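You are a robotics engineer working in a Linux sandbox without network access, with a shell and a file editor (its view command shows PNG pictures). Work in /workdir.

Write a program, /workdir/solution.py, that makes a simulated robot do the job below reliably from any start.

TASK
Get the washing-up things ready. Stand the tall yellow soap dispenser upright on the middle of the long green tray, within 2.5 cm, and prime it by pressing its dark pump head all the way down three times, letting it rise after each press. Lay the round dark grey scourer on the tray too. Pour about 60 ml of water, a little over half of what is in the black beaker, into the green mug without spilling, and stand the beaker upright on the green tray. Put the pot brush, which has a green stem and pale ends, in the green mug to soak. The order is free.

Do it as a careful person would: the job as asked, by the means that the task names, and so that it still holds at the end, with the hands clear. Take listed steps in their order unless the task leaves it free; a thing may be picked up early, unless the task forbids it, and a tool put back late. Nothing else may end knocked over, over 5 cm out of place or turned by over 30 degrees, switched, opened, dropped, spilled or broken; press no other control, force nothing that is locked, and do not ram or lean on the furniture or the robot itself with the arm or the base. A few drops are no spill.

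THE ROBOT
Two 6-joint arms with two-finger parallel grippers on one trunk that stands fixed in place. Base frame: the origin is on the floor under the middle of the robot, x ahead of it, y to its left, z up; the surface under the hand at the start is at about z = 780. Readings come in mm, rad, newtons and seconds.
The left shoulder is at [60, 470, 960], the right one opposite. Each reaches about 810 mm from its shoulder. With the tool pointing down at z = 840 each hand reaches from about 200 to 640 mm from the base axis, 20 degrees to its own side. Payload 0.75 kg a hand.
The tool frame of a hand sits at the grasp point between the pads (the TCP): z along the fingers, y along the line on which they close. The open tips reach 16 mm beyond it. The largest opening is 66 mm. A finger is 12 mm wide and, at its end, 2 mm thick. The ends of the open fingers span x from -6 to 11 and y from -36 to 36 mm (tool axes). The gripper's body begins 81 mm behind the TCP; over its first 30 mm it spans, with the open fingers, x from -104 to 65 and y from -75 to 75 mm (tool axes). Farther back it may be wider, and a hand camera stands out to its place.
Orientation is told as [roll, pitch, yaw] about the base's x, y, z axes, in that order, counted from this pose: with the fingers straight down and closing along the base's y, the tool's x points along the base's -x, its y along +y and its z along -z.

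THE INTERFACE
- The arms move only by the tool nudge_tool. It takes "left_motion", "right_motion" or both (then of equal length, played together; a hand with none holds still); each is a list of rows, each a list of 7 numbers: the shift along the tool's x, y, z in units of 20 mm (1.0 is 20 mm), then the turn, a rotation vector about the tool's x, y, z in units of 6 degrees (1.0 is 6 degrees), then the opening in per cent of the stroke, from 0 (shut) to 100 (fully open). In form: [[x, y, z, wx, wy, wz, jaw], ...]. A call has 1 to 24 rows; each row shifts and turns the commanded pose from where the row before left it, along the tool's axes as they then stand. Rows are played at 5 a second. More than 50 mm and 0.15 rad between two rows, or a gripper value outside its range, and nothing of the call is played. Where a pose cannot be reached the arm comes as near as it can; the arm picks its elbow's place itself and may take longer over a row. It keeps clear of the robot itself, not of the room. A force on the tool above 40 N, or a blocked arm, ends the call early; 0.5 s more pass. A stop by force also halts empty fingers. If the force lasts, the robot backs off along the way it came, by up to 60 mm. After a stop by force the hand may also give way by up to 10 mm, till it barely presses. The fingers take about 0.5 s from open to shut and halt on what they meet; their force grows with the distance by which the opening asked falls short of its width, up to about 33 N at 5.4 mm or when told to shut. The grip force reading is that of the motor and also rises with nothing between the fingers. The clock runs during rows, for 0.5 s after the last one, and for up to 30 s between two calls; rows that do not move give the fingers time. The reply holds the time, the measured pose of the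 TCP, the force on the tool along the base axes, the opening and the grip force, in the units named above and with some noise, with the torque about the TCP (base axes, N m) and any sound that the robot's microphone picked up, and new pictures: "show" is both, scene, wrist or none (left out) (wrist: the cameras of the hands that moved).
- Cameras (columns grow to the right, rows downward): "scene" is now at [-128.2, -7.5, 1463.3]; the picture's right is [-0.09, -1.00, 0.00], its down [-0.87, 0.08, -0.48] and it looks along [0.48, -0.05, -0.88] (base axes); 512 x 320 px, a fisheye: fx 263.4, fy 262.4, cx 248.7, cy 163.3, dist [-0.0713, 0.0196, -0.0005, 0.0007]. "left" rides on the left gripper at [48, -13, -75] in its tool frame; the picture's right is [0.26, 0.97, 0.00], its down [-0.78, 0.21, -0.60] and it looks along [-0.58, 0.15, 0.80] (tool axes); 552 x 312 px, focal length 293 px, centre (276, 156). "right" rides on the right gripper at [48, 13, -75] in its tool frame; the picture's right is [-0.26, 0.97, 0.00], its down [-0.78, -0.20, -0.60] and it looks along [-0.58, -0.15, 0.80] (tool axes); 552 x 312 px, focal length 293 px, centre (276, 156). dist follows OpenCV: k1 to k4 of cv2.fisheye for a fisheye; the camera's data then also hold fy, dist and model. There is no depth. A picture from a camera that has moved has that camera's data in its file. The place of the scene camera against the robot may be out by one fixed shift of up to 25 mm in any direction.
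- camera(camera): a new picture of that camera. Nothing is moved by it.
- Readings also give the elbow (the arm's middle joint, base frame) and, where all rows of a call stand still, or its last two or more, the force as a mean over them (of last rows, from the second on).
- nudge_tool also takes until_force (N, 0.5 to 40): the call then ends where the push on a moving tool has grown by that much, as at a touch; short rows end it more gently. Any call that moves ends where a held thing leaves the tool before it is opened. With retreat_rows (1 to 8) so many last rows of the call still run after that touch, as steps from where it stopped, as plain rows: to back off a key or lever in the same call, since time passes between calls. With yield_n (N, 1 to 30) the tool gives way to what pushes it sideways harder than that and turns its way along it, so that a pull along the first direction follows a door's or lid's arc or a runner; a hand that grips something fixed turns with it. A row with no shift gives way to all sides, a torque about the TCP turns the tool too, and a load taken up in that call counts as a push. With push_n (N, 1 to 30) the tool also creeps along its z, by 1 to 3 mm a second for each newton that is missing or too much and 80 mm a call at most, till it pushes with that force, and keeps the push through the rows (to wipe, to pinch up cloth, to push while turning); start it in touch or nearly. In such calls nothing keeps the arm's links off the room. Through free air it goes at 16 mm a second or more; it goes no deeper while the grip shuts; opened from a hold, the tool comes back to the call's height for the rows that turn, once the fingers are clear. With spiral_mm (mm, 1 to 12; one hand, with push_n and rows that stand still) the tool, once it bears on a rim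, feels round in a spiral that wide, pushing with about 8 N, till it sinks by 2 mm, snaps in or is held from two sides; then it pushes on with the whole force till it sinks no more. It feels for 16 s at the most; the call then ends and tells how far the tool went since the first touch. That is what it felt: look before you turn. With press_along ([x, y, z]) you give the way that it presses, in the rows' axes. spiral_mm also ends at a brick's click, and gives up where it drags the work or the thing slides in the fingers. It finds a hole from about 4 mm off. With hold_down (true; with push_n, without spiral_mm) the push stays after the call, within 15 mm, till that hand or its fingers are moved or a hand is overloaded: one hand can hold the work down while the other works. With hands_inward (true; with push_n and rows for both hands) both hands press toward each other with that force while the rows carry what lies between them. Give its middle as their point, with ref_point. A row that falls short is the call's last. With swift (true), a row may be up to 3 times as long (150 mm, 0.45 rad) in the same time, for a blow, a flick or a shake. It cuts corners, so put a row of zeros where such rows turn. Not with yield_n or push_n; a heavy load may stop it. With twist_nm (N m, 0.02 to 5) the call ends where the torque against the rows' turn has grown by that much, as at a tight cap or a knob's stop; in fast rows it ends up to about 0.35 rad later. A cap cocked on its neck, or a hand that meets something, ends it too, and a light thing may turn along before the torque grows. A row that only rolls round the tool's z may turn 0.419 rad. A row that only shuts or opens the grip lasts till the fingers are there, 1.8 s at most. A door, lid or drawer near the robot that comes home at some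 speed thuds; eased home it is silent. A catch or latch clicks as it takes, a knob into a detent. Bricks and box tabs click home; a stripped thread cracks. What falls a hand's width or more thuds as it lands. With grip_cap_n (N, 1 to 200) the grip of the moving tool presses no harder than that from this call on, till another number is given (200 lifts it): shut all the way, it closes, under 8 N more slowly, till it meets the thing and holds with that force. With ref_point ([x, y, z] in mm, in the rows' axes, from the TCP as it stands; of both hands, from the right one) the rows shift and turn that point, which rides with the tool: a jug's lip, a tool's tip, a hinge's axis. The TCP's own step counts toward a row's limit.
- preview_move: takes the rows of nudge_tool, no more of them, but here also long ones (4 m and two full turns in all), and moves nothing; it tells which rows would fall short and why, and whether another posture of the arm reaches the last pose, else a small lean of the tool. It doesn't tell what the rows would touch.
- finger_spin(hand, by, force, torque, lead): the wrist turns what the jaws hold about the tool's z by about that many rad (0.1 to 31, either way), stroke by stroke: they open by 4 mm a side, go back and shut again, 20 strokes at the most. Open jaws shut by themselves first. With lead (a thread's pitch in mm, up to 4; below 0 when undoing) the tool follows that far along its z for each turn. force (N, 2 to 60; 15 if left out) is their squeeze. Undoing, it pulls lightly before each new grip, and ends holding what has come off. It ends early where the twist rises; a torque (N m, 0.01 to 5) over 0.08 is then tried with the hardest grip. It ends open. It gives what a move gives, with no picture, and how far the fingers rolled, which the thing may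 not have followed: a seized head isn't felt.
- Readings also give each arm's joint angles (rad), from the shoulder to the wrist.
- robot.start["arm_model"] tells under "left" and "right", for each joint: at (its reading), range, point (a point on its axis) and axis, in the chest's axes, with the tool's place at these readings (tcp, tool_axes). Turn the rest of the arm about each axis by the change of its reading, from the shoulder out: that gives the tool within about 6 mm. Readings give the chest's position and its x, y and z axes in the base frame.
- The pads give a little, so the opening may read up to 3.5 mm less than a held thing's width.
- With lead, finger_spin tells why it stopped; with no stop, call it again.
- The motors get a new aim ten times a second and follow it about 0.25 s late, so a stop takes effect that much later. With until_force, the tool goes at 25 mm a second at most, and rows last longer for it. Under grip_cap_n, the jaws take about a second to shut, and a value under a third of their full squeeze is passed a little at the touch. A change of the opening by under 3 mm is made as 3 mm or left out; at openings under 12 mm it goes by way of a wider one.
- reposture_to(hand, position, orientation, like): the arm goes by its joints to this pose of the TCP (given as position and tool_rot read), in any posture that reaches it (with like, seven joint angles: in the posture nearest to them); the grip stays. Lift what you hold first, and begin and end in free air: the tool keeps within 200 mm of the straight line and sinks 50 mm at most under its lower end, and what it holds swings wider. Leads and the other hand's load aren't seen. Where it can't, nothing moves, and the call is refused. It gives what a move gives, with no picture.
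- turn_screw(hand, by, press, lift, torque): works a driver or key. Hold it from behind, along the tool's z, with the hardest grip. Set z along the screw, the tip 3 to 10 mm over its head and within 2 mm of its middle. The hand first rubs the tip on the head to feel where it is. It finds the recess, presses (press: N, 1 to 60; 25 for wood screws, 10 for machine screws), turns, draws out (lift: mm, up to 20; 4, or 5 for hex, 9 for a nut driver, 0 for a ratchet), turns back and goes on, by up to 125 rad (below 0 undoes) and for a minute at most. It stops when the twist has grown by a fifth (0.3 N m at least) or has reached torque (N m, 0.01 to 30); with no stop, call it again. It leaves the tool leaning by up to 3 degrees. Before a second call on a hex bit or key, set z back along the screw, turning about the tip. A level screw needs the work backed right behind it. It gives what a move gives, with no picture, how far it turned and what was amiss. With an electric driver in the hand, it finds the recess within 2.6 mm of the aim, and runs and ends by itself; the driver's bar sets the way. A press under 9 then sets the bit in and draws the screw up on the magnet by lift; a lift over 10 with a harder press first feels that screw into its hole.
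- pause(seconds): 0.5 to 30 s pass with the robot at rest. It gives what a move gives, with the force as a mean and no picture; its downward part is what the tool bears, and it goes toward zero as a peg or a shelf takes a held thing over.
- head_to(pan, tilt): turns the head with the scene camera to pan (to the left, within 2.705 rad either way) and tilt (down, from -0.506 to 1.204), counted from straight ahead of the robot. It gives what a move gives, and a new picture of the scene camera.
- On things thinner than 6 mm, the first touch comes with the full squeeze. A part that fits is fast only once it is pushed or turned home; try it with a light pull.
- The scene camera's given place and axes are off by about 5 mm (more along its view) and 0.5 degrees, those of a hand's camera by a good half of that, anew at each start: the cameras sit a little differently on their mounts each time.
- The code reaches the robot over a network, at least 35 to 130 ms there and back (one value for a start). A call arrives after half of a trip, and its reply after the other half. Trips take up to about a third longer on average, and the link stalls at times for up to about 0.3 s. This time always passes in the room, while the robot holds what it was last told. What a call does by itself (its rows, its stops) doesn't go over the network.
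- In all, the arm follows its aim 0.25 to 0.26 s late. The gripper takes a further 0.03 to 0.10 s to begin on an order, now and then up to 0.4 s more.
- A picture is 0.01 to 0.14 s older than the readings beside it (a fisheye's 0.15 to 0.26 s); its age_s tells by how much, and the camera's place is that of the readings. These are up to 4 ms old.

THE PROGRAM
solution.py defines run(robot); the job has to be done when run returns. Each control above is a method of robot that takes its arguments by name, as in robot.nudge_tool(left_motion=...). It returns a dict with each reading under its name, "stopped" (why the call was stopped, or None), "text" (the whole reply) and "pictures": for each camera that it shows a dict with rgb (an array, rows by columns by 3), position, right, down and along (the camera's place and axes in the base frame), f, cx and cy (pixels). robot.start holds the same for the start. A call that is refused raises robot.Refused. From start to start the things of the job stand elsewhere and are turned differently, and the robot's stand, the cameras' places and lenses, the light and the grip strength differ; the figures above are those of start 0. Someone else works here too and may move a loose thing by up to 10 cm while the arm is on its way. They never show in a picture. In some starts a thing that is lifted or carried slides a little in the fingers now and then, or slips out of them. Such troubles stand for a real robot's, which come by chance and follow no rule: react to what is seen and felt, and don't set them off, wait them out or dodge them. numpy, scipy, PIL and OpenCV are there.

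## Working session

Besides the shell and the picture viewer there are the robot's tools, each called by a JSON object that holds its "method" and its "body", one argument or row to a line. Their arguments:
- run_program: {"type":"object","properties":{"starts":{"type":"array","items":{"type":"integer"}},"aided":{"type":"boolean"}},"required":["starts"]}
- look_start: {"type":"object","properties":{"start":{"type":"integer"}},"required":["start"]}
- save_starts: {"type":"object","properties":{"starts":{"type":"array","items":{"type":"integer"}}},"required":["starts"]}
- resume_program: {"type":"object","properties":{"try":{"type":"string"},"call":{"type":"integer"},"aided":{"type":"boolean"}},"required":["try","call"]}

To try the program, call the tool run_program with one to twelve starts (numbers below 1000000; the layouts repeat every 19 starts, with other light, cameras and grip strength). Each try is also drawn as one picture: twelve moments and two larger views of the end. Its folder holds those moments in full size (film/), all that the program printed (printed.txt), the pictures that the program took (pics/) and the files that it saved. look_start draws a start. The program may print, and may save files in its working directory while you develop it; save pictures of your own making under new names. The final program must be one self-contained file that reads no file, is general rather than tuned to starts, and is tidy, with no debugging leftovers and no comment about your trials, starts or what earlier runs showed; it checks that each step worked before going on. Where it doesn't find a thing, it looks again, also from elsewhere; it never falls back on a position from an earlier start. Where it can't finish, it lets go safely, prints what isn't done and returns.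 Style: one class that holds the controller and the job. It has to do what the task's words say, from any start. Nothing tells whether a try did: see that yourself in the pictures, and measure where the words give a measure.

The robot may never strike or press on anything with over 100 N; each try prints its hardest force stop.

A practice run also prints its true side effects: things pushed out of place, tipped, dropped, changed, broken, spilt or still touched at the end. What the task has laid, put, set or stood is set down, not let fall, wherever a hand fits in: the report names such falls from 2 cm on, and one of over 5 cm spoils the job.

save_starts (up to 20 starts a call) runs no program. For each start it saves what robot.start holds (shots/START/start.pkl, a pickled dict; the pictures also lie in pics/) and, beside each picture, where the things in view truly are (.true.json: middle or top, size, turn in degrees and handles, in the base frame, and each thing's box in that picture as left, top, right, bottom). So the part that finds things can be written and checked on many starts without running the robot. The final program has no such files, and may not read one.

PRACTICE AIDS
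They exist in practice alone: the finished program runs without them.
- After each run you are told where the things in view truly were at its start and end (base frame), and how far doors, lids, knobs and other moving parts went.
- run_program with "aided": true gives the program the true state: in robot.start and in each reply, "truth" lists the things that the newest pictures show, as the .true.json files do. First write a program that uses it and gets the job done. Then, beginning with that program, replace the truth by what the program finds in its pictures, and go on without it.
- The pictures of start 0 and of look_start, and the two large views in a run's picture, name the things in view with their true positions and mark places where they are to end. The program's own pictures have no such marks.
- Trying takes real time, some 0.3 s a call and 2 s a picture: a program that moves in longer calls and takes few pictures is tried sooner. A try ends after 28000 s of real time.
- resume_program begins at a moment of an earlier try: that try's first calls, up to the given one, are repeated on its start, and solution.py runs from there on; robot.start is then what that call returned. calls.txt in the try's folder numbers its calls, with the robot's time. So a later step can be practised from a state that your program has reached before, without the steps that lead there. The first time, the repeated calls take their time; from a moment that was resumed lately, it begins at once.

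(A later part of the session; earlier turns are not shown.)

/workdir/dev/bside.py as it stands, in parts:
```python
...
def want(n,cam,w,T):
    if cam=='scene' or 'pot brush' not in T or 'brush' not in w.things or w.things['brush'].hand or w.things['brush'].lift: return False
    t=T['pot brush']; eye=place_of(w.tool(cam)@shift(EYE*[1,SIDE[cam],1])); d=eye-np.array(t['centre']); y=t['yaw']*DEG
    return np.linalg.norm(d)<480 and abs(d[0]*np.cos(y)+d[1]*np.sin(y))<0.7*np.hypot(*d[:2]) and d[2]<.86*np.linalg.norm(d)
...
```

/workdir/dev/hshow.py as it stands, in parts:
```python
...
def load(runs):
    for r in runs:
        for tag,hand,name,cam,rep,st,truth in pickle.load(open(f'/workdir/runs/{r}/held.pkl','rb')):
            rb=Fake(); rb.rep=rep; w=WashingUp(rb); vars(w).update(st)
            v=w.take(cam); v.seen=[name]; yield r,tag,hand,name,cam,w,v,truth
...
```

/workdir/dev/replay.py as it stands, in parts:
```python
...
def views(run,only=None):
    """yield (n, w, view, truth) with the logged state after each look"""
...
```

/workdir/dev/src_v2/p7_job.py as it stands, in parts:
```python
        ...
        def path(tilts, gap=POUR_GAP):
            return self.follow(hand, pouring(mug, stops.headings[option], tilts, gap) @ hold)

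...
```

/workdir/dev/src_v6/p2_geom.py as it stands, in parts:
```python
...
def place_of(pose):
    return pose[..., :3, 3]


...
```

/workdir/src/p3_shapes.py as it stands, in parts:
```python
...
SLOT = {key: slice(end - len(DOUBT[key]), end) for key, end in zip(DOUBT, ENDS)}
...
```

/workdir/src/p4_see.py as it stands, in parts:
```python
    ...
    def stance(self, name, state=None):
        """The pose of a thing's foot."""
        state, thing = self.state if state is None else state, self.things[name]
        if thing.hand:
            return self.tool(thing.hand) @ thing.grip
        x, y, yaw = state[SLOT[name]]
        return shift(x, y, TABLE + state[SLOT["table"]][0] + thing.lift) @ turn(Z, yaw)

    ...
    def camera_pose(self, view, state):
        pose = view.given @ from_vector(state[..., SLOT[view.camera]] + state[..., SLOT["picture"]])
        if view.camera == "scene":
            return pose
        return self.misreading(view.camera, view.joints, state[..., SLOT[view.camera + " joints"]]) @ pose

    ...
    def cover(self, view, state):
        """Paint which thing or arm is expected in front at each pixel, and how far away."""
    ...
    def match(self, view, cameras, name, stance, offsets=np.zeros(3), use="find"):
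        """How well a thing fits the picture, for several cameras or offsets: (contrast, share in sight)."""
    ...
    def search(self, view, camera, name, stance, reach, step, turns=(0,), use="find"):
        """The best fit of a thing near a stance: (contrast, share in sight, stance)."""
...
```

```bash
cd /workdir && export OMP_NUM_THREADS=1 OPENBLAS_NUM_THREADS=1; grep -c more_than_a_head src/p4_see.py; cat > /tmp/d3.py <<'EOF'
# how far / how much better is the local fit than the expected place, in normal looks (state of the previous look) and when displaced by 12
import sys,re,copy
sys.path.insert(0,'/workdir/dev'); from replay import *
from multiprocessing import Pool
def one(d):
    rng=np.random.default_rng(0); run=d.split('/')[-1]; want={}; name=None; out=[]
    for l in open(d+'/log.txt'):
        p=l.split()
        if len(p)<3: continue
        if p[1]=='EXAMINE': name,tag=p[3],'ex'
        elif p[1]=='PICK_UP': name,tag=p[2],'grasp'
        elif p[1] in('jaw','SETBACK'): name=None
        elif name and name!='fallen' and p[1]=='look' and p[2]!='scene' and name[:3]+'[' not in l and 'MOVED' not in l:
            want[int(p[0])]=name,tag; name=name if tag=='grasp' else None
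    pics=pickle.load(open(d+'/log.pkl','rb'))[1]; prev={b[0]:a for a,b in zip(pics,pics[1:])}
    for n,w,v,T in views(run,list(want)):
        name,tag=want[n]; p=prev[n]
        for dist in (0,12):
            w.state=p[4].copy(); w.state[SLOT['picture']]=0; a=rng.uniform(0,7); w.state[SLOT[name]][:2]+=dist*np.array([np.cos(a),np.sin(a)])
            cam=w.camera_pose(v,w.state); w.cover(v,w.state); e=w.stance(name)
            use='near' if name=='dispenser' and w.match(v,cam,name,e)[1]<.5 else 'find'
            c,s,st=w.search(v,cam,name,e,7.5,1.5,use=use); out.append((name,tag,dist,c-w.match(v,cam,name,e,use=use)[0],np.linalg.norm(place_of(st-e))))
    return out
R=sum(Pool(2).map(one,sorted(glob.glob('/workdir/runs/06[678]*'))),[])
for name in('dispenser','beaker','brush','scourer','mug'):
    for tag in('ex','grasp'):
        A=[np.array([r[3:] for r in R if r[:3]==(name,tag,d)]) for d in(0,12)]
        if len(A[0]): print(name,tag,len(A[0]),' | '.join('g>%.2f d>%d: %2d/%2d'%(g,m,*[((a[:,0]>g)&(a[:,1]>m)).sum() for a in A]) for g,m in((.05,7),(.1,6),(.15,6),(.25,6))))
EOF
python /tmp/d3.py
```

```text
3
dispenser ex 60 g>0.05 d>7:  4/59 | g>0.10 d>6:  5/60 | g>0.15 d>6:  3/60 | g>0.25 d>6:  0/58
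dispenser grasp 61 g>0.05 d>7:  5/54 | g>0.10 d>6:  6/55 | g>0.15 d>6:  5/54 | g>0.25 d>6:  2/53
beaker ex 35 g>0.05 d>7:  0/34 | g>0.10 d>6:  0/35 | g>0.15 d>6:  0/35 | g>0.25 d>6:  0/29
beaker grasp 58 g>0.05 d>7:  7/43 | g>0.10 d>6:  5/49 | g>0.15 d>6:  2/48 | g>0.25 d>6:  0/46
brush ex 31 g>0.05 d>7:  2/31 | g>0.10 d>6:  4/31 | g>0.15 d>6:  4/31 | g>0.25 d>6:  2/29
brush grasp 58 g>0.05 d>7:  6/52 | g>0.10 d>6: 13/55 | g>0.15 d>6: 10/54 | g>0.25 d>6:  5/49
scourer ex 36 g>0.05 d>7:  0/36 | g>0.10 d>6:  0/36 | g>0.15 d>6:  0/36 | g>0.25 d>6:  0/36
scourer grasp 57 g>0.05 d>7:  5/50 | g>0.10 d>6:  4/52 | g>0.15 d>6:  4/50 | g>0.25 d>6:  2/38
mug ex 66 g>0.05 d>7:  1/63 | g>0.10 d>6:  2/65 | g>0.15 d>6:  2/63 | g>0.25 d>6:  1/61
```

```bash
cd /workdir; cp -r src dev/src_v7 2>/dev/null; wc -l src/*; cat src/p1_head.py src/p3_shapes.py src/p3b_class.py
```

```text
   76 src/p1_head.py
  109 src/p2_geom.py
  229 src/p3_shapes.py
   51 src/p3b_class.py
  410 src/p4_see.py
  165 src/p5_move.py
  238 src/p6_plan.py
  377 src/p7_job.py
 1655 total
"""Get the washing-up things ready.

The places of the things and the errors of the cameras and joints are kept in one Kalman filter,
which is fed by fitting the things' outlines to every picture. Grasps, set-downs and the pour are
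chosen from many candidates by reach and clearance, and are played as joint paths that allow for
the joints' sag and friction. Lengths are in mm and angles in rad.
"""
import collections
import contextlib
import itertools
from types import SimpleNamespace

import cv2
import numpy as np
from scipy import ndimage
from scipy.sparse import csgraph
from scipy.spatial.transform import Rotation

X, Y, Z = range(3)
DEG = np.pi / 180

# The robot.
HANDS = ("left", "right")
SIDE = {"left": 1, "right": -1}
OTHER = {"left": "right", "right": "left"}
SHOULDER = {"left": np.array([60.0, 470, 960]), "right": np.array([60.0, -470, 960])}
UPPER_ARM, FOREARM, HAND, ELBOW_SET = 305.9, 300.0, 199.7, 0.1967
JOINT_LOW = np.array([-3.054, -1.815, 0.035, -3.054, 0.06, -3.054])  # the wrist is never straightened
JOINT_HIGH = np.array([3.054, 1.222, 3.107, 3.054, 2.199, 3.054])
FRICTION = np.array([0.2, 0.4, 0.5, 0.2, 0.28, 0.25]) * DEG
FRICTION_BY_REACH = np.array([0, 0.74, 0, 0, 0, 0]) * DEG / 500
SAG_BY_REACH = np.array([0, 1.42, 0.37, 0, 0, 0]) * DEG / 500
TRIM_RANGE = np.array([[[-3], [-0.3]], [[3], [1.5]]]) * DEG  # of the sag and the friction learnt on the way
OPENING = 66.0
HEAD_TILT = 0.82
PLATFORM = np.array([156.0, 848])  # the x and z of the upper front edge of the robot's body
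MAST = np.array([-130.0, 0, 150])  # the x, y and radius of the robot's neck and head
EYE = np.array([48.0, -13, -74])  # the left hand's camera, in the tool frame
PAD = 3.5  # the middle of the fingertips, along the tool's x
TIP = np.array([8.0, 0, 16])  # the lower edge of the shut fingertips, in the tool frame
# Balls (x, y, z, radius) in the tool frame that cover the open fingers and the rest of the hand.
HAND_BALLS = np.array([(x, side * y, z, r) for side in (-1, 1) for x, y, z, r in
                       [(3.5, 36, 10, 6), (4, 39, -8, 9), (5, 44, -30, 15), (4, 48, -58, 22)]]
                      + [(0, y, -95, 20) for y in (-58, -30, 0, 30, 58)]
                      + [(-82, 0, -104, 27), (-48, 0, -108, 29), (46, -12, -92, 20), (46, 12, -92, 20),
                         (0, 0, -128, 42), (0, 0, -165, 40), (0, 0, -200, 38)])
# The outlines of the open fingertips as the left hand's camera sees them, in the tool frame.
FINGER_EDGES = np.array([[(21.2, -33, -17.9), (9.1, -33, 15.9), (-1.3, -33, 15.9), (-3.5, -33, -9.2)],
                         [(-7.3, 33, -10.0), (-1.9, 33, 16.6), (8.5, 33, 16.7), (20.3, 33, -21.3)]])
# What the fingers hide from the left hand's camera when open and when shut, in units of its focal length.
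FINGER_OUTLINES = np.array([[[(-1.2, -0.27), (-0.29, -0.345), (-0.29, -0.16), (-0.89, 0.8), (-1.2, 0.8)],
                             [(0.31, -0.19), (1.2, 0.26), (1.2, 0.8), (0.37, 0.8), (0.235, -0.05)]],
                            [[(-1.2, -0.33), (0.05, -0.27), (0.05, -0.09), (-0.15, 0.8), (-1.2, 0.8)],
                             [(-0.01, -0.26), (1.2, 0.2), (1.2, 0.8), (0.05, 0.8), (-0.03, -0.12)]]])

# The table and the things on it.
TABLE = 780.0
WORK_AREA = (200, 720), (-570, 480)  # the ranges of x and y
FLOOR = 4.0  # the thickness of the tray's, the mug's and the beaker's floor
# The colours of things against the table's wood, as mixtures of normal distributions:
# weight, then the middle and the spread of (redness, greenness, lightness).
COLOURS = {
    "wood": [(0.45, (-0.02, 0.02, 0.11), (0.035, 0.045, 0.1)), (0.36, (0.02, 0, -0.1), (0.035, 0.045, 0.12)),
             (0.13, (0.04, 0, -0.59), (0.06, 0.06, 0.25)), (0.06, (-0.08, 0, 0.28), (0.04, 0.05, 0.14))],
    "other": [(1.0, (-0.1, 0, -0.3), (0.4, 0.4, 0.8))],
    "yellow": [(0.6, (-0.13, 0.43, -0.12), (0.05, 0.08, 0.23)), (0.32, (-0.01, 0.31, -0.61), (0.06, 0.11, 0.22)),
               (0.08, (-0.26, 0.56, -0.66), (0.07, 0.1, 0.34))],
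    "green": [(0.48, (-0.44, 0.49, -0.1), (0.055, 0.06, 0.24)), (0.32, (-0.33, 0.35, -0.07), (0.06, 0.07, 0.25)),
              (0.11, (-0.34, 0.54, -0.9), (0.17, 0.16, 0.35)), (0.09, (-0.13, 0.2, -0.4), (0.07, 0.08, 0.21))],
    "black": [(0.44, (-0.23, 0.04, -1.42), (0.07, 0.14, 0.45)), (0.38, (-0.06, -0.03, -1.07), (0.09, 0.08, 0.31)),
              (0.18, (-0.34, 0.42, -1.32), (0.06, 0.14, 0.31))],
    "grey": [(0.72, (-0.26, -0.02, -0.45), (0.04, 0.04, 0.2)), (0.17, (-0.14, -0.05, -0.74), (0.07, 0.05, 0.4)),
             (0.11, (-0.32, 0.18, -0.74), (0.04, 0.1, 0.32))],
    "pale": [(0.77, (-0.3, -0.01, 0.45), (0.04, 0.04, 0.13)), (0.23, (-0.23, 0, 0.05), (0.08, 0.07, 0.25))],
    "stem": [(0.6, (-0.77, 0.97, -0.38), (0.14, 0.19, 0.2)), (0.4, (-1.06, 1.32, -0.6), (0.21, 0.24, 0.29))],
}


def lathe(*rings):
    """Points on a round body, from rings (radius, height)."""
    angles = np.linspace(0, 2 * np.pi, 48, endpoint=False)
    return np.array([(r * np.cos(a), r * np.sin(a), z) for r, z in rings for a in angles])


def slab(*layers, middle=0.0):
    """Points on a block, from layers (half length, half width, corner radius, height)."""
    return np.array([(middle + sx * (x - r + r * np.cos(a)), sy * (y - r + r * np.sin(a)), z)
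                     for x, y, r, z in layers for sx in (-1, 1) for sy in (-1, 1)
                     for a in np.linspace(0, np.pi / 2, 5)])


def bar(half_length, half_width, bottom, top, middle=0.0):
    """Points on a level bar with rounded edges."""
    return slab(*[(half_length - inset, half_width - inset, 3.5 - inset, z) for inset, z in
                  [(3, bottom), (0, bottom + 3), (0, top - 3), (3, top)]], middle=middle)


def part(points, colour, use="find, fit"):
    """A convex part; its outline serves to "find" the thing, see it from "near", "fit" it finely or tell its "turn"."""
    return SimpleNamespace(points=points, colour=colour, use=use)


# Each thing's parts, in a frame at the middle of its foot.
PARTS = {
    "tray": [part(slab((118, 43, 16.7, 0), (120, 47.5, 20.7, 16)), "green", "find, fit, turn")],
    "dispenser": [part(lathe((27.1, 0), (27.1, 148.6)), "yellow"),
                  part(lathe((27.1, 148.6), (11.8, 192.4)), "yellow", "find, fit, near"),
                  part(lathe((11.8, 192.4), (12.5, 215)), None),
                  part(bar(30.5, 9.5, 239.5, 251, middle=17.5), "black", "near, turn")],
    "mug": [part(lathe((31.7, 0), (39.8, 95)), "green"),
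            part(slab((17, 4.5, 2, 70), (17, 4.5, 2, 79), middle=51), "green", "turn"),
            part(slab((4, 4.5, 2, 28), (4, 4.5, 2, 72), middle=64), "green", "turn")],
    "beaker": [part(lathe((25.2, 0), (31.8, 85)), "black")],
    "brush": [part(slab((18, 10.5, 3, 0), (19.2, 15, 3, 7), (19.2, 15, 3, 15), (17, 14, 3, 17.5)), "pale", "find, fit, turn"),
              part(lathe((5.9, 18.4), (6.5, 103)), "stem", "find"),
              part(bar(18, 7.2, 103, 118), "pale", "find, turn")],
    "scourer": [part(lathe((20.3, 0), (26.6, 8), (26.6, 18), (15.5, 26)), "grey")],
}
# A brush that has fallen over is a shape of its own, between lying flat and on edge; LYING is its foot in a
# frame under its middle.
BRUSHES = ("brush", "fallen brush")
LYING = shift(-59, 0, 17.5) @ turn(Y, 92 * DEG)
PARTS["fallen brush"] = [part(transform(LYING, slab((15, 15, 3, 0), (17, 17, 3, 7), (17, 17, 3, 17))), "pale", "find, fit, turn"),
                         part(transform(LYING, PARTS["brush"][1].points), "stem", "find, fit, turn"),
                         part(transform(LYING, bar(11, 11, 103, 118)), "pale", "find, turn")]
# The contrast from which a fit is taken for a thing that is being looked for.
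SURE = {"tray": 0.6, "dispenser": 0.5, "mug": 0.55, "beaker": 0.5, "brush": 0.6, "scourer": 0.8, "fallen brush": 0.5}
HEIGHT = {name: max(piece.points[:, Z].max() for piece in parts) for name, parts in PARTS.items()}
# Upright cylinders (x, radius, bottom, top) that cover each thing.
COLUMNS = {
    "tray": [],
    "dispenser": [(0, 28, 0, 165), (0, 20, 165, 190), (0, 13, 190, 251), (20, 12, 239, 251), (38, 12, 239, 251)],
    "mug": [(0, 40, 0, 95), (55, 15, 20, 82)],
    "beaker": [(0, 32, 0, 85)],
    "brush": [(0, 25, 0, 19), (0, 7, 19, 103), (0, 21, 103, 118)],
    "scourer": [(0, 27, 0, 26)],
    "fallen brush": [(-50, 21, 0, 38), (-17, 16, 0, 25), (17, 16, 0, 25), (51, 20, 0, 36)],
}
# The inside of the vessels: the radius at the table's height and at the rim.
INSIDE = {"beaker": (22.8, 29.4), "mug": (29.2, 37.3)}
# How the water differs from a vessel's wall in (redness, greenness, lightness).
WATER_SHADE = {"beaker": (0, 0, 1), "mug": (0.5, -1, 0)}

# How things are held: the height of the fingers' aim and how far the TCP stays short of it, the dips of the
# tool that will do, the least and the most that the opening reads in the hold, how much it widens to let go,
# and for setting down the height to come in at and the leeway.
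GRASPS = {name: SimpleNamespace(height=height, short=short, dips=np.radians(dips), widths=widths, release=release,
                                hover=hover, leeway=leeway)
          for name, height, short, dips, widths, release, hover, leeway in [
              ("dispenser", 199, -2, [3, 9, 15, 21], (16, 28), 44, 58, 6),
              ("beaker", 39, 7, [26, 33, 40, 47, 54], (49, 60), 14, 45, 4),
              ("brush", 110, -12, [38, 52, 66, 80], (7, 21), 22, 45, 3),
              ("scourer", 16, 8, [32, 40, 48, 58, 70, 82], (47, 59), 9, 45, 3),
              ("fallen brush", 14, 9, [45, 56, 67, 78], (6, 44), 19, 45, 3)]}
RIGHTING = aimed([0, 0, 110], 0, np.radians([14, 24, 34, 44])) @ shift(-PAD, 0, -9)  # holds on a fallen brush's bar
HANGING = ("dispenser", "brush")  # held at the top, so that a small swing takes the foot far off
AZIMUTHS = np.arange(-72, 73, 12) * DEG  # of the tool, counted from the line from the shoulder
VIEW_DIP = 60 * DEG
STAND_OFF = 65.0
CARRY_HEIGHT = 35.0  # things are carried low where there is room, so that a slip does little harm
SLIDE = 25.0  # how far down a thing is taken to have slid when the opening has changed
LIFTING_REACH = 560.0  # from the shoulder; farther out, the arm is slow to lift the heavy dispenser
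TRAY_HALF = np.array([120, 47.5])
TRAY_END = 77.0  # from the tray's middle to the places of the beaker and the scourer
RELAY_COST = (5.0, 3.0)  # of a second move, for things that can fall over and for the scourer
HOPELESS = 20.0  # the cost from which a plan is not tried
PORTION = 60.0
POUR_GAP = 11.0
POUR_RATES = 9 * DEG, 15 * DEG  # down and up, in a row
POUR_LEAD = 11.7 * DEG  # how far a brisk pour tips beyond the tilt that would leave the rest in the beaker
POUR_SIDES = np.arange(-75, 76, 25) * DEG
OUTLET = np.array([[44.0, 0, 239]])  # where the soap leaves the dispenser's nozzle
PUMP_TRAVEL = 14.0
PRESSES = 3
MOST_FAILURES = 6
MOST_ROUNDS = 30

# What the filter estimates, and how far each may be out at first.
TURN_DOUBT = 0.3
DOUBT = {
    "scene": [15, 15, 15] + [0.6 * DEG] * 3,
    **{hand: [2, 2, 4] + [0.4 * DEG] * 3 for hand in HANDS},
    **{hand + " joints": np.array([1.5, 1.3, 1.6, 2.5, 2.5, 2.5]) * DEG for hand in HANDS},
    "picture": [0.7, 0.7, 0.7] + [0.15 * DEG] * 3,
    "table": [3],
    **{name: [40, 40, TURN_DOUBT] for name in PARTS if name != "fallen brush"},
}
ENDS = np.cumsum([len(spread) for spread in DOUBT.values()])
SLOT = {key: slice(end - len(DOUBT[key]), end) for key, end in zip(DOUBT, ENDS)}
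SLOT["fallen brush"] = SLOT["brush"]


def inner_radius(vessel, height):
    return np.interp(height, (0, HEIGHT[vessel]), INSIDE[vessel])


def volume(vessel, level):
    """The water in an upright vessel, in ml."""
    low, high = inner_radius(vessel, FLOOR), inner_radius(vessel, level)
    return np.pi * (level - FLOOR) * (low * low + low * high + high * high) / 3000


def brim_tilt(millilitres):
    """The tilt at which the beaker holds just so much."""
    tilts = np.linspace(90, 0, 46)[:, None] * DEG
    heights = np.linspace(FLOOR, HEIGHT["beaker"], 81)
    radii = inner_radius("beaker", heights)
    shore = np.clip((radii[-1] - (heights[-1] - heights) / np.tan(tilts + 1e-6)) / radii, -1, 1)
    wet = radii ** 2 * (np.arccos(shore) - shore * np.sqrt(1 - shore ** 2))
    return np.interp(millilitres, wet.mean(1) * np.ptp(heights) / 1000, tilts[:, 0])


def pouring(mug, heading, tilt, gap):
    """Poses of the beaker, tipped toward heading, with its lip over the mug and its wall gap above the rim."""
    slope = 85.6 * DEG - tilt
    height = np.minimum(42 * np.tan(slope), HEIGHT["beaker"] * np.sin(slope)) + gap / np.maximum(np.cos(slope), 0.5)
    return (shift(mug) @ shift(0, 0, HEIGHT["mug"] + height) @ turn(Z, heading) @ turn(Y, tilt)
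            @ shift(-31, 0, -HEIGHT["beaker"]))


def beside(mug, heading, height):
    """Poses of the upright beaker next to the mug, from which it tips toward heading."""
    return shift(mug) @ turn(Z, heading) @ shift(-100, 0, height)


def holds_on(name):
    """Tool poses on a thing, one for each dip, in a frame at its foot whose x is the tool's azimuth."""
    grasp = GRASPS[name]
    return aimed([0, 0, grasp.height], 0, grasp.dips) @ shift(-PAD, 0, -grasp.short)


def beyond_rim(tray, points):
    """How far outside the tray's rim points lie, seen from above; negative inside."""
    over = np.abs(transform(np.linalg.inv(tray), points)[..., :2]) - TRAY_HALF
    return np.linalg.norm(np.maximum(over, 0), axis=-1) + np.minimum(over.max(-1), 0)


def dripping(tray, stances):
    """The cost of standing the dispenser on the tray so that its soap may miss the tray."""
    return excess(beyond_rim(tray, transform(stances, OUTLET))[..., 0], -20, 5) * (beyond_rim(tray, place_of(stances)) < 0)


def nearness(gap):
    """A cost that sets in as a gap narrows, and rises steeply once it is gone."""
    return excess(-gap, -25, 25) + excess(-gap, 0, 4)


def project(view, camera, points):
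    """The pixels and depths of points, seen from a camera pose."""
    local = (points - camera[..., None, :3, 3]) @ camera[..., :3, :3]
    depth = local[..., Z]
    flat = local[..., :2] / np.maximum(depth, 1)[..., None]
    if view.fisheye is not None:
        radius = np.hypot(flat[..., :1], flat[..., 1:]) + 1e-9
        angle = np.arctan(radius)
        flat = flat * (angle * np.polyval([*view.fisheye[::-1], 1], angle * angle) / radius)
    return flat * view.focal + view.centre, depth


def pick(image, pixels):
    """The image's values at the nearest pixels; beyond the border, the border's."""
    columns = np.clip(pixels[..., 0] + 0.5, 0, image.shape[1] - 1).astype(int)
    rows = np.clip(pixels[..., 1] + 0.5, 0, image.shape[0] - 1).astype(int)
    return image[rows, columns]


def profile(image, pixels, normals, offsets):
    """The image's values along the normals through pixels, smoothed sideways."""
    total = 0
    for side in (-1, 0, 1):
        grid = (pixels + side * normals[:, ::-1] * [1, -1])[:, None] + normals[:, None] * offsets[:, None]
        total = total + cv2.remap(image, grid.astype(np.float32), None, cv2.INTER_LINEAR,
                                  borderMode=cv2.BORDER_REPLICATE)
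    return total / 3


def hull_of(camera, points):
    """The corners of a convex body's outline, in order; None if it is mostly behind the camera."""
    local = (points - place_of(camera)) @ camera[:3, :3]
    ahead = local[:, Z] > 10
    if ahead.mean() < 0.6:
        return None
    flat = np.float32(1000 * local[ahead, :2] / local[ahead, 2:])
    return points[ahead][cv2.convexHull(flat, returnPoints=False)[:, 0]]


def rim_points(camera, corners, spacing):
    """Points spaced along an outline as it is seen (in rad), with its outward normals."""
    rays = corners - place_of(camera)
    ranges = np.linalg.norm(rays, axis=1)
    onward = np.roll(rays, -1, 0)
    lengths = np.linalg.norm(unit(onward) - unit(rays), axis=1) + 1e-9
    starts = np.cumsum(lengths) - lengths
    count = int(lengths.sum() / spacing) + 3
    marks = (np.arange(count) + 0.5) * lengths.sum() / count
    side = np.searchsorted(starts, marks) - 1
    share = (marks - starts[side]) / lengths[side]
    share = share * ranges[side] / (share * ranges[side] + (1 - share) * np.roll(ranges, -1)[side])
    return corners[side] + share[:, None] * (onward - rays)[side], unit(np.cross(onward, rays))[side]


def within(camera, corners, points):
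    """Whether points are seen inside an outline."""
    rays = corners - place_of(camera)
    return np.all(unit(points - place_of(camera)) @ unit(np.cross(np.roll(rays, -1, 0), rays)).T < 0.004, 1)


TURNS = np.arange(36) * 10 * DEG
RELIEF_STEP = 12.0
RELIEF_LEVELS = np.arange(15) * RELIEF_STEP
RELIEF_GRID = np.arange(204, 900, RELIEF_STEP), np.arange(-660, 661, RELIEF_STEP)
GLASS = 55.0, 135.0  # how far round a grey patch, and how high, clear glass may reach


class Setback(Exception):
    """A step did not work; the job looks again and goes on from what it then finds."""


class WashingUp:
    """The controller and the job."""

    def __init__(self, robot):
        self.robot, self.readings = robot, robot.start
        self.state = np.zeros(ENDS[-1])
        self.doubt = np.diag(np.concatenate(list(DOUBT.values())) ** 2)
        self.things = {name: SimpleNamespace(found=False, doubtful=False, dropped=False, hand=None, grip=None,
                                             lift=0.0, votes=None) for name in PARTS if name in DOUBT}
        self.arms = {hand: SimpleNamespace(command=None, sliding=np.zeros(6), trim=np.zeros((2, 6)), bare_trim=None,
                                           stopped=False, jaw=100.0, width=None, release=None, goal=None,
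                                           seen_from=np.zeros(6))
                     for hand in HANDS}
        self.wood = {}
        self.cells = np.array([(x, y, TABLE) for x in RELIEF_GRID[X] for y in RELIEF_GRID[Y]])
        self.clear = np.zeros((len(RELIEF_LEVELS), len(self.cells)), bool)
        self.blocked = self.clear.copy()
        self.relief = np.where((self.cells[:, X] < 600) & (np.abs(self.cells[:, Y]) < 450), 0.0, 1.0)
        self.glass, self.room = 0.0, None
        self.in_mug, self.gauged, self.pours, self.presses = 0.0, True, 0, 0
        self.ready, self.task, self.failures = False, None, collections.Counter()
        self.random = np.random.default_rng(0)

    def balls(self, hand, joints, load=False):
        """Centres and radii of balls that cover the fingers, the hand and the arm, and with load what is held."""
        elbow, wrist, tool = links(hand, joints + self.joint_errors(hand))
        shares = np.linspace(0, 1, 7)[1:, None]
        elbow, wrist = place_of(elbow)[..., None, :], place_of(wrist)[..., None, :]
        centres = [transform(tool, HAND_BALLS[:, :3]), wrist + shares * (elbow - wrist),
                   elbow + shares[:3] * (SHOULDER[hand] - elbow)]
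        radii = [HAND_BALLS[:, 3], [36] * 9]
        name = load and self.held_by(hand)
        if name:
            body = np.array([(x, 0, z, radius) for x, radius, bottom, top in COLUMNS[name]
                             for z in np.arange(bottom + min(0.6 * radius, (top - bottom) / 2), top, radius)])
            centres.append(transform(tool @ self.things[name].grip, body[:, :3]))
            radii.append(body[:, 3])
        return np.concatenate(centres, -2), np.concatenate(radii)
```

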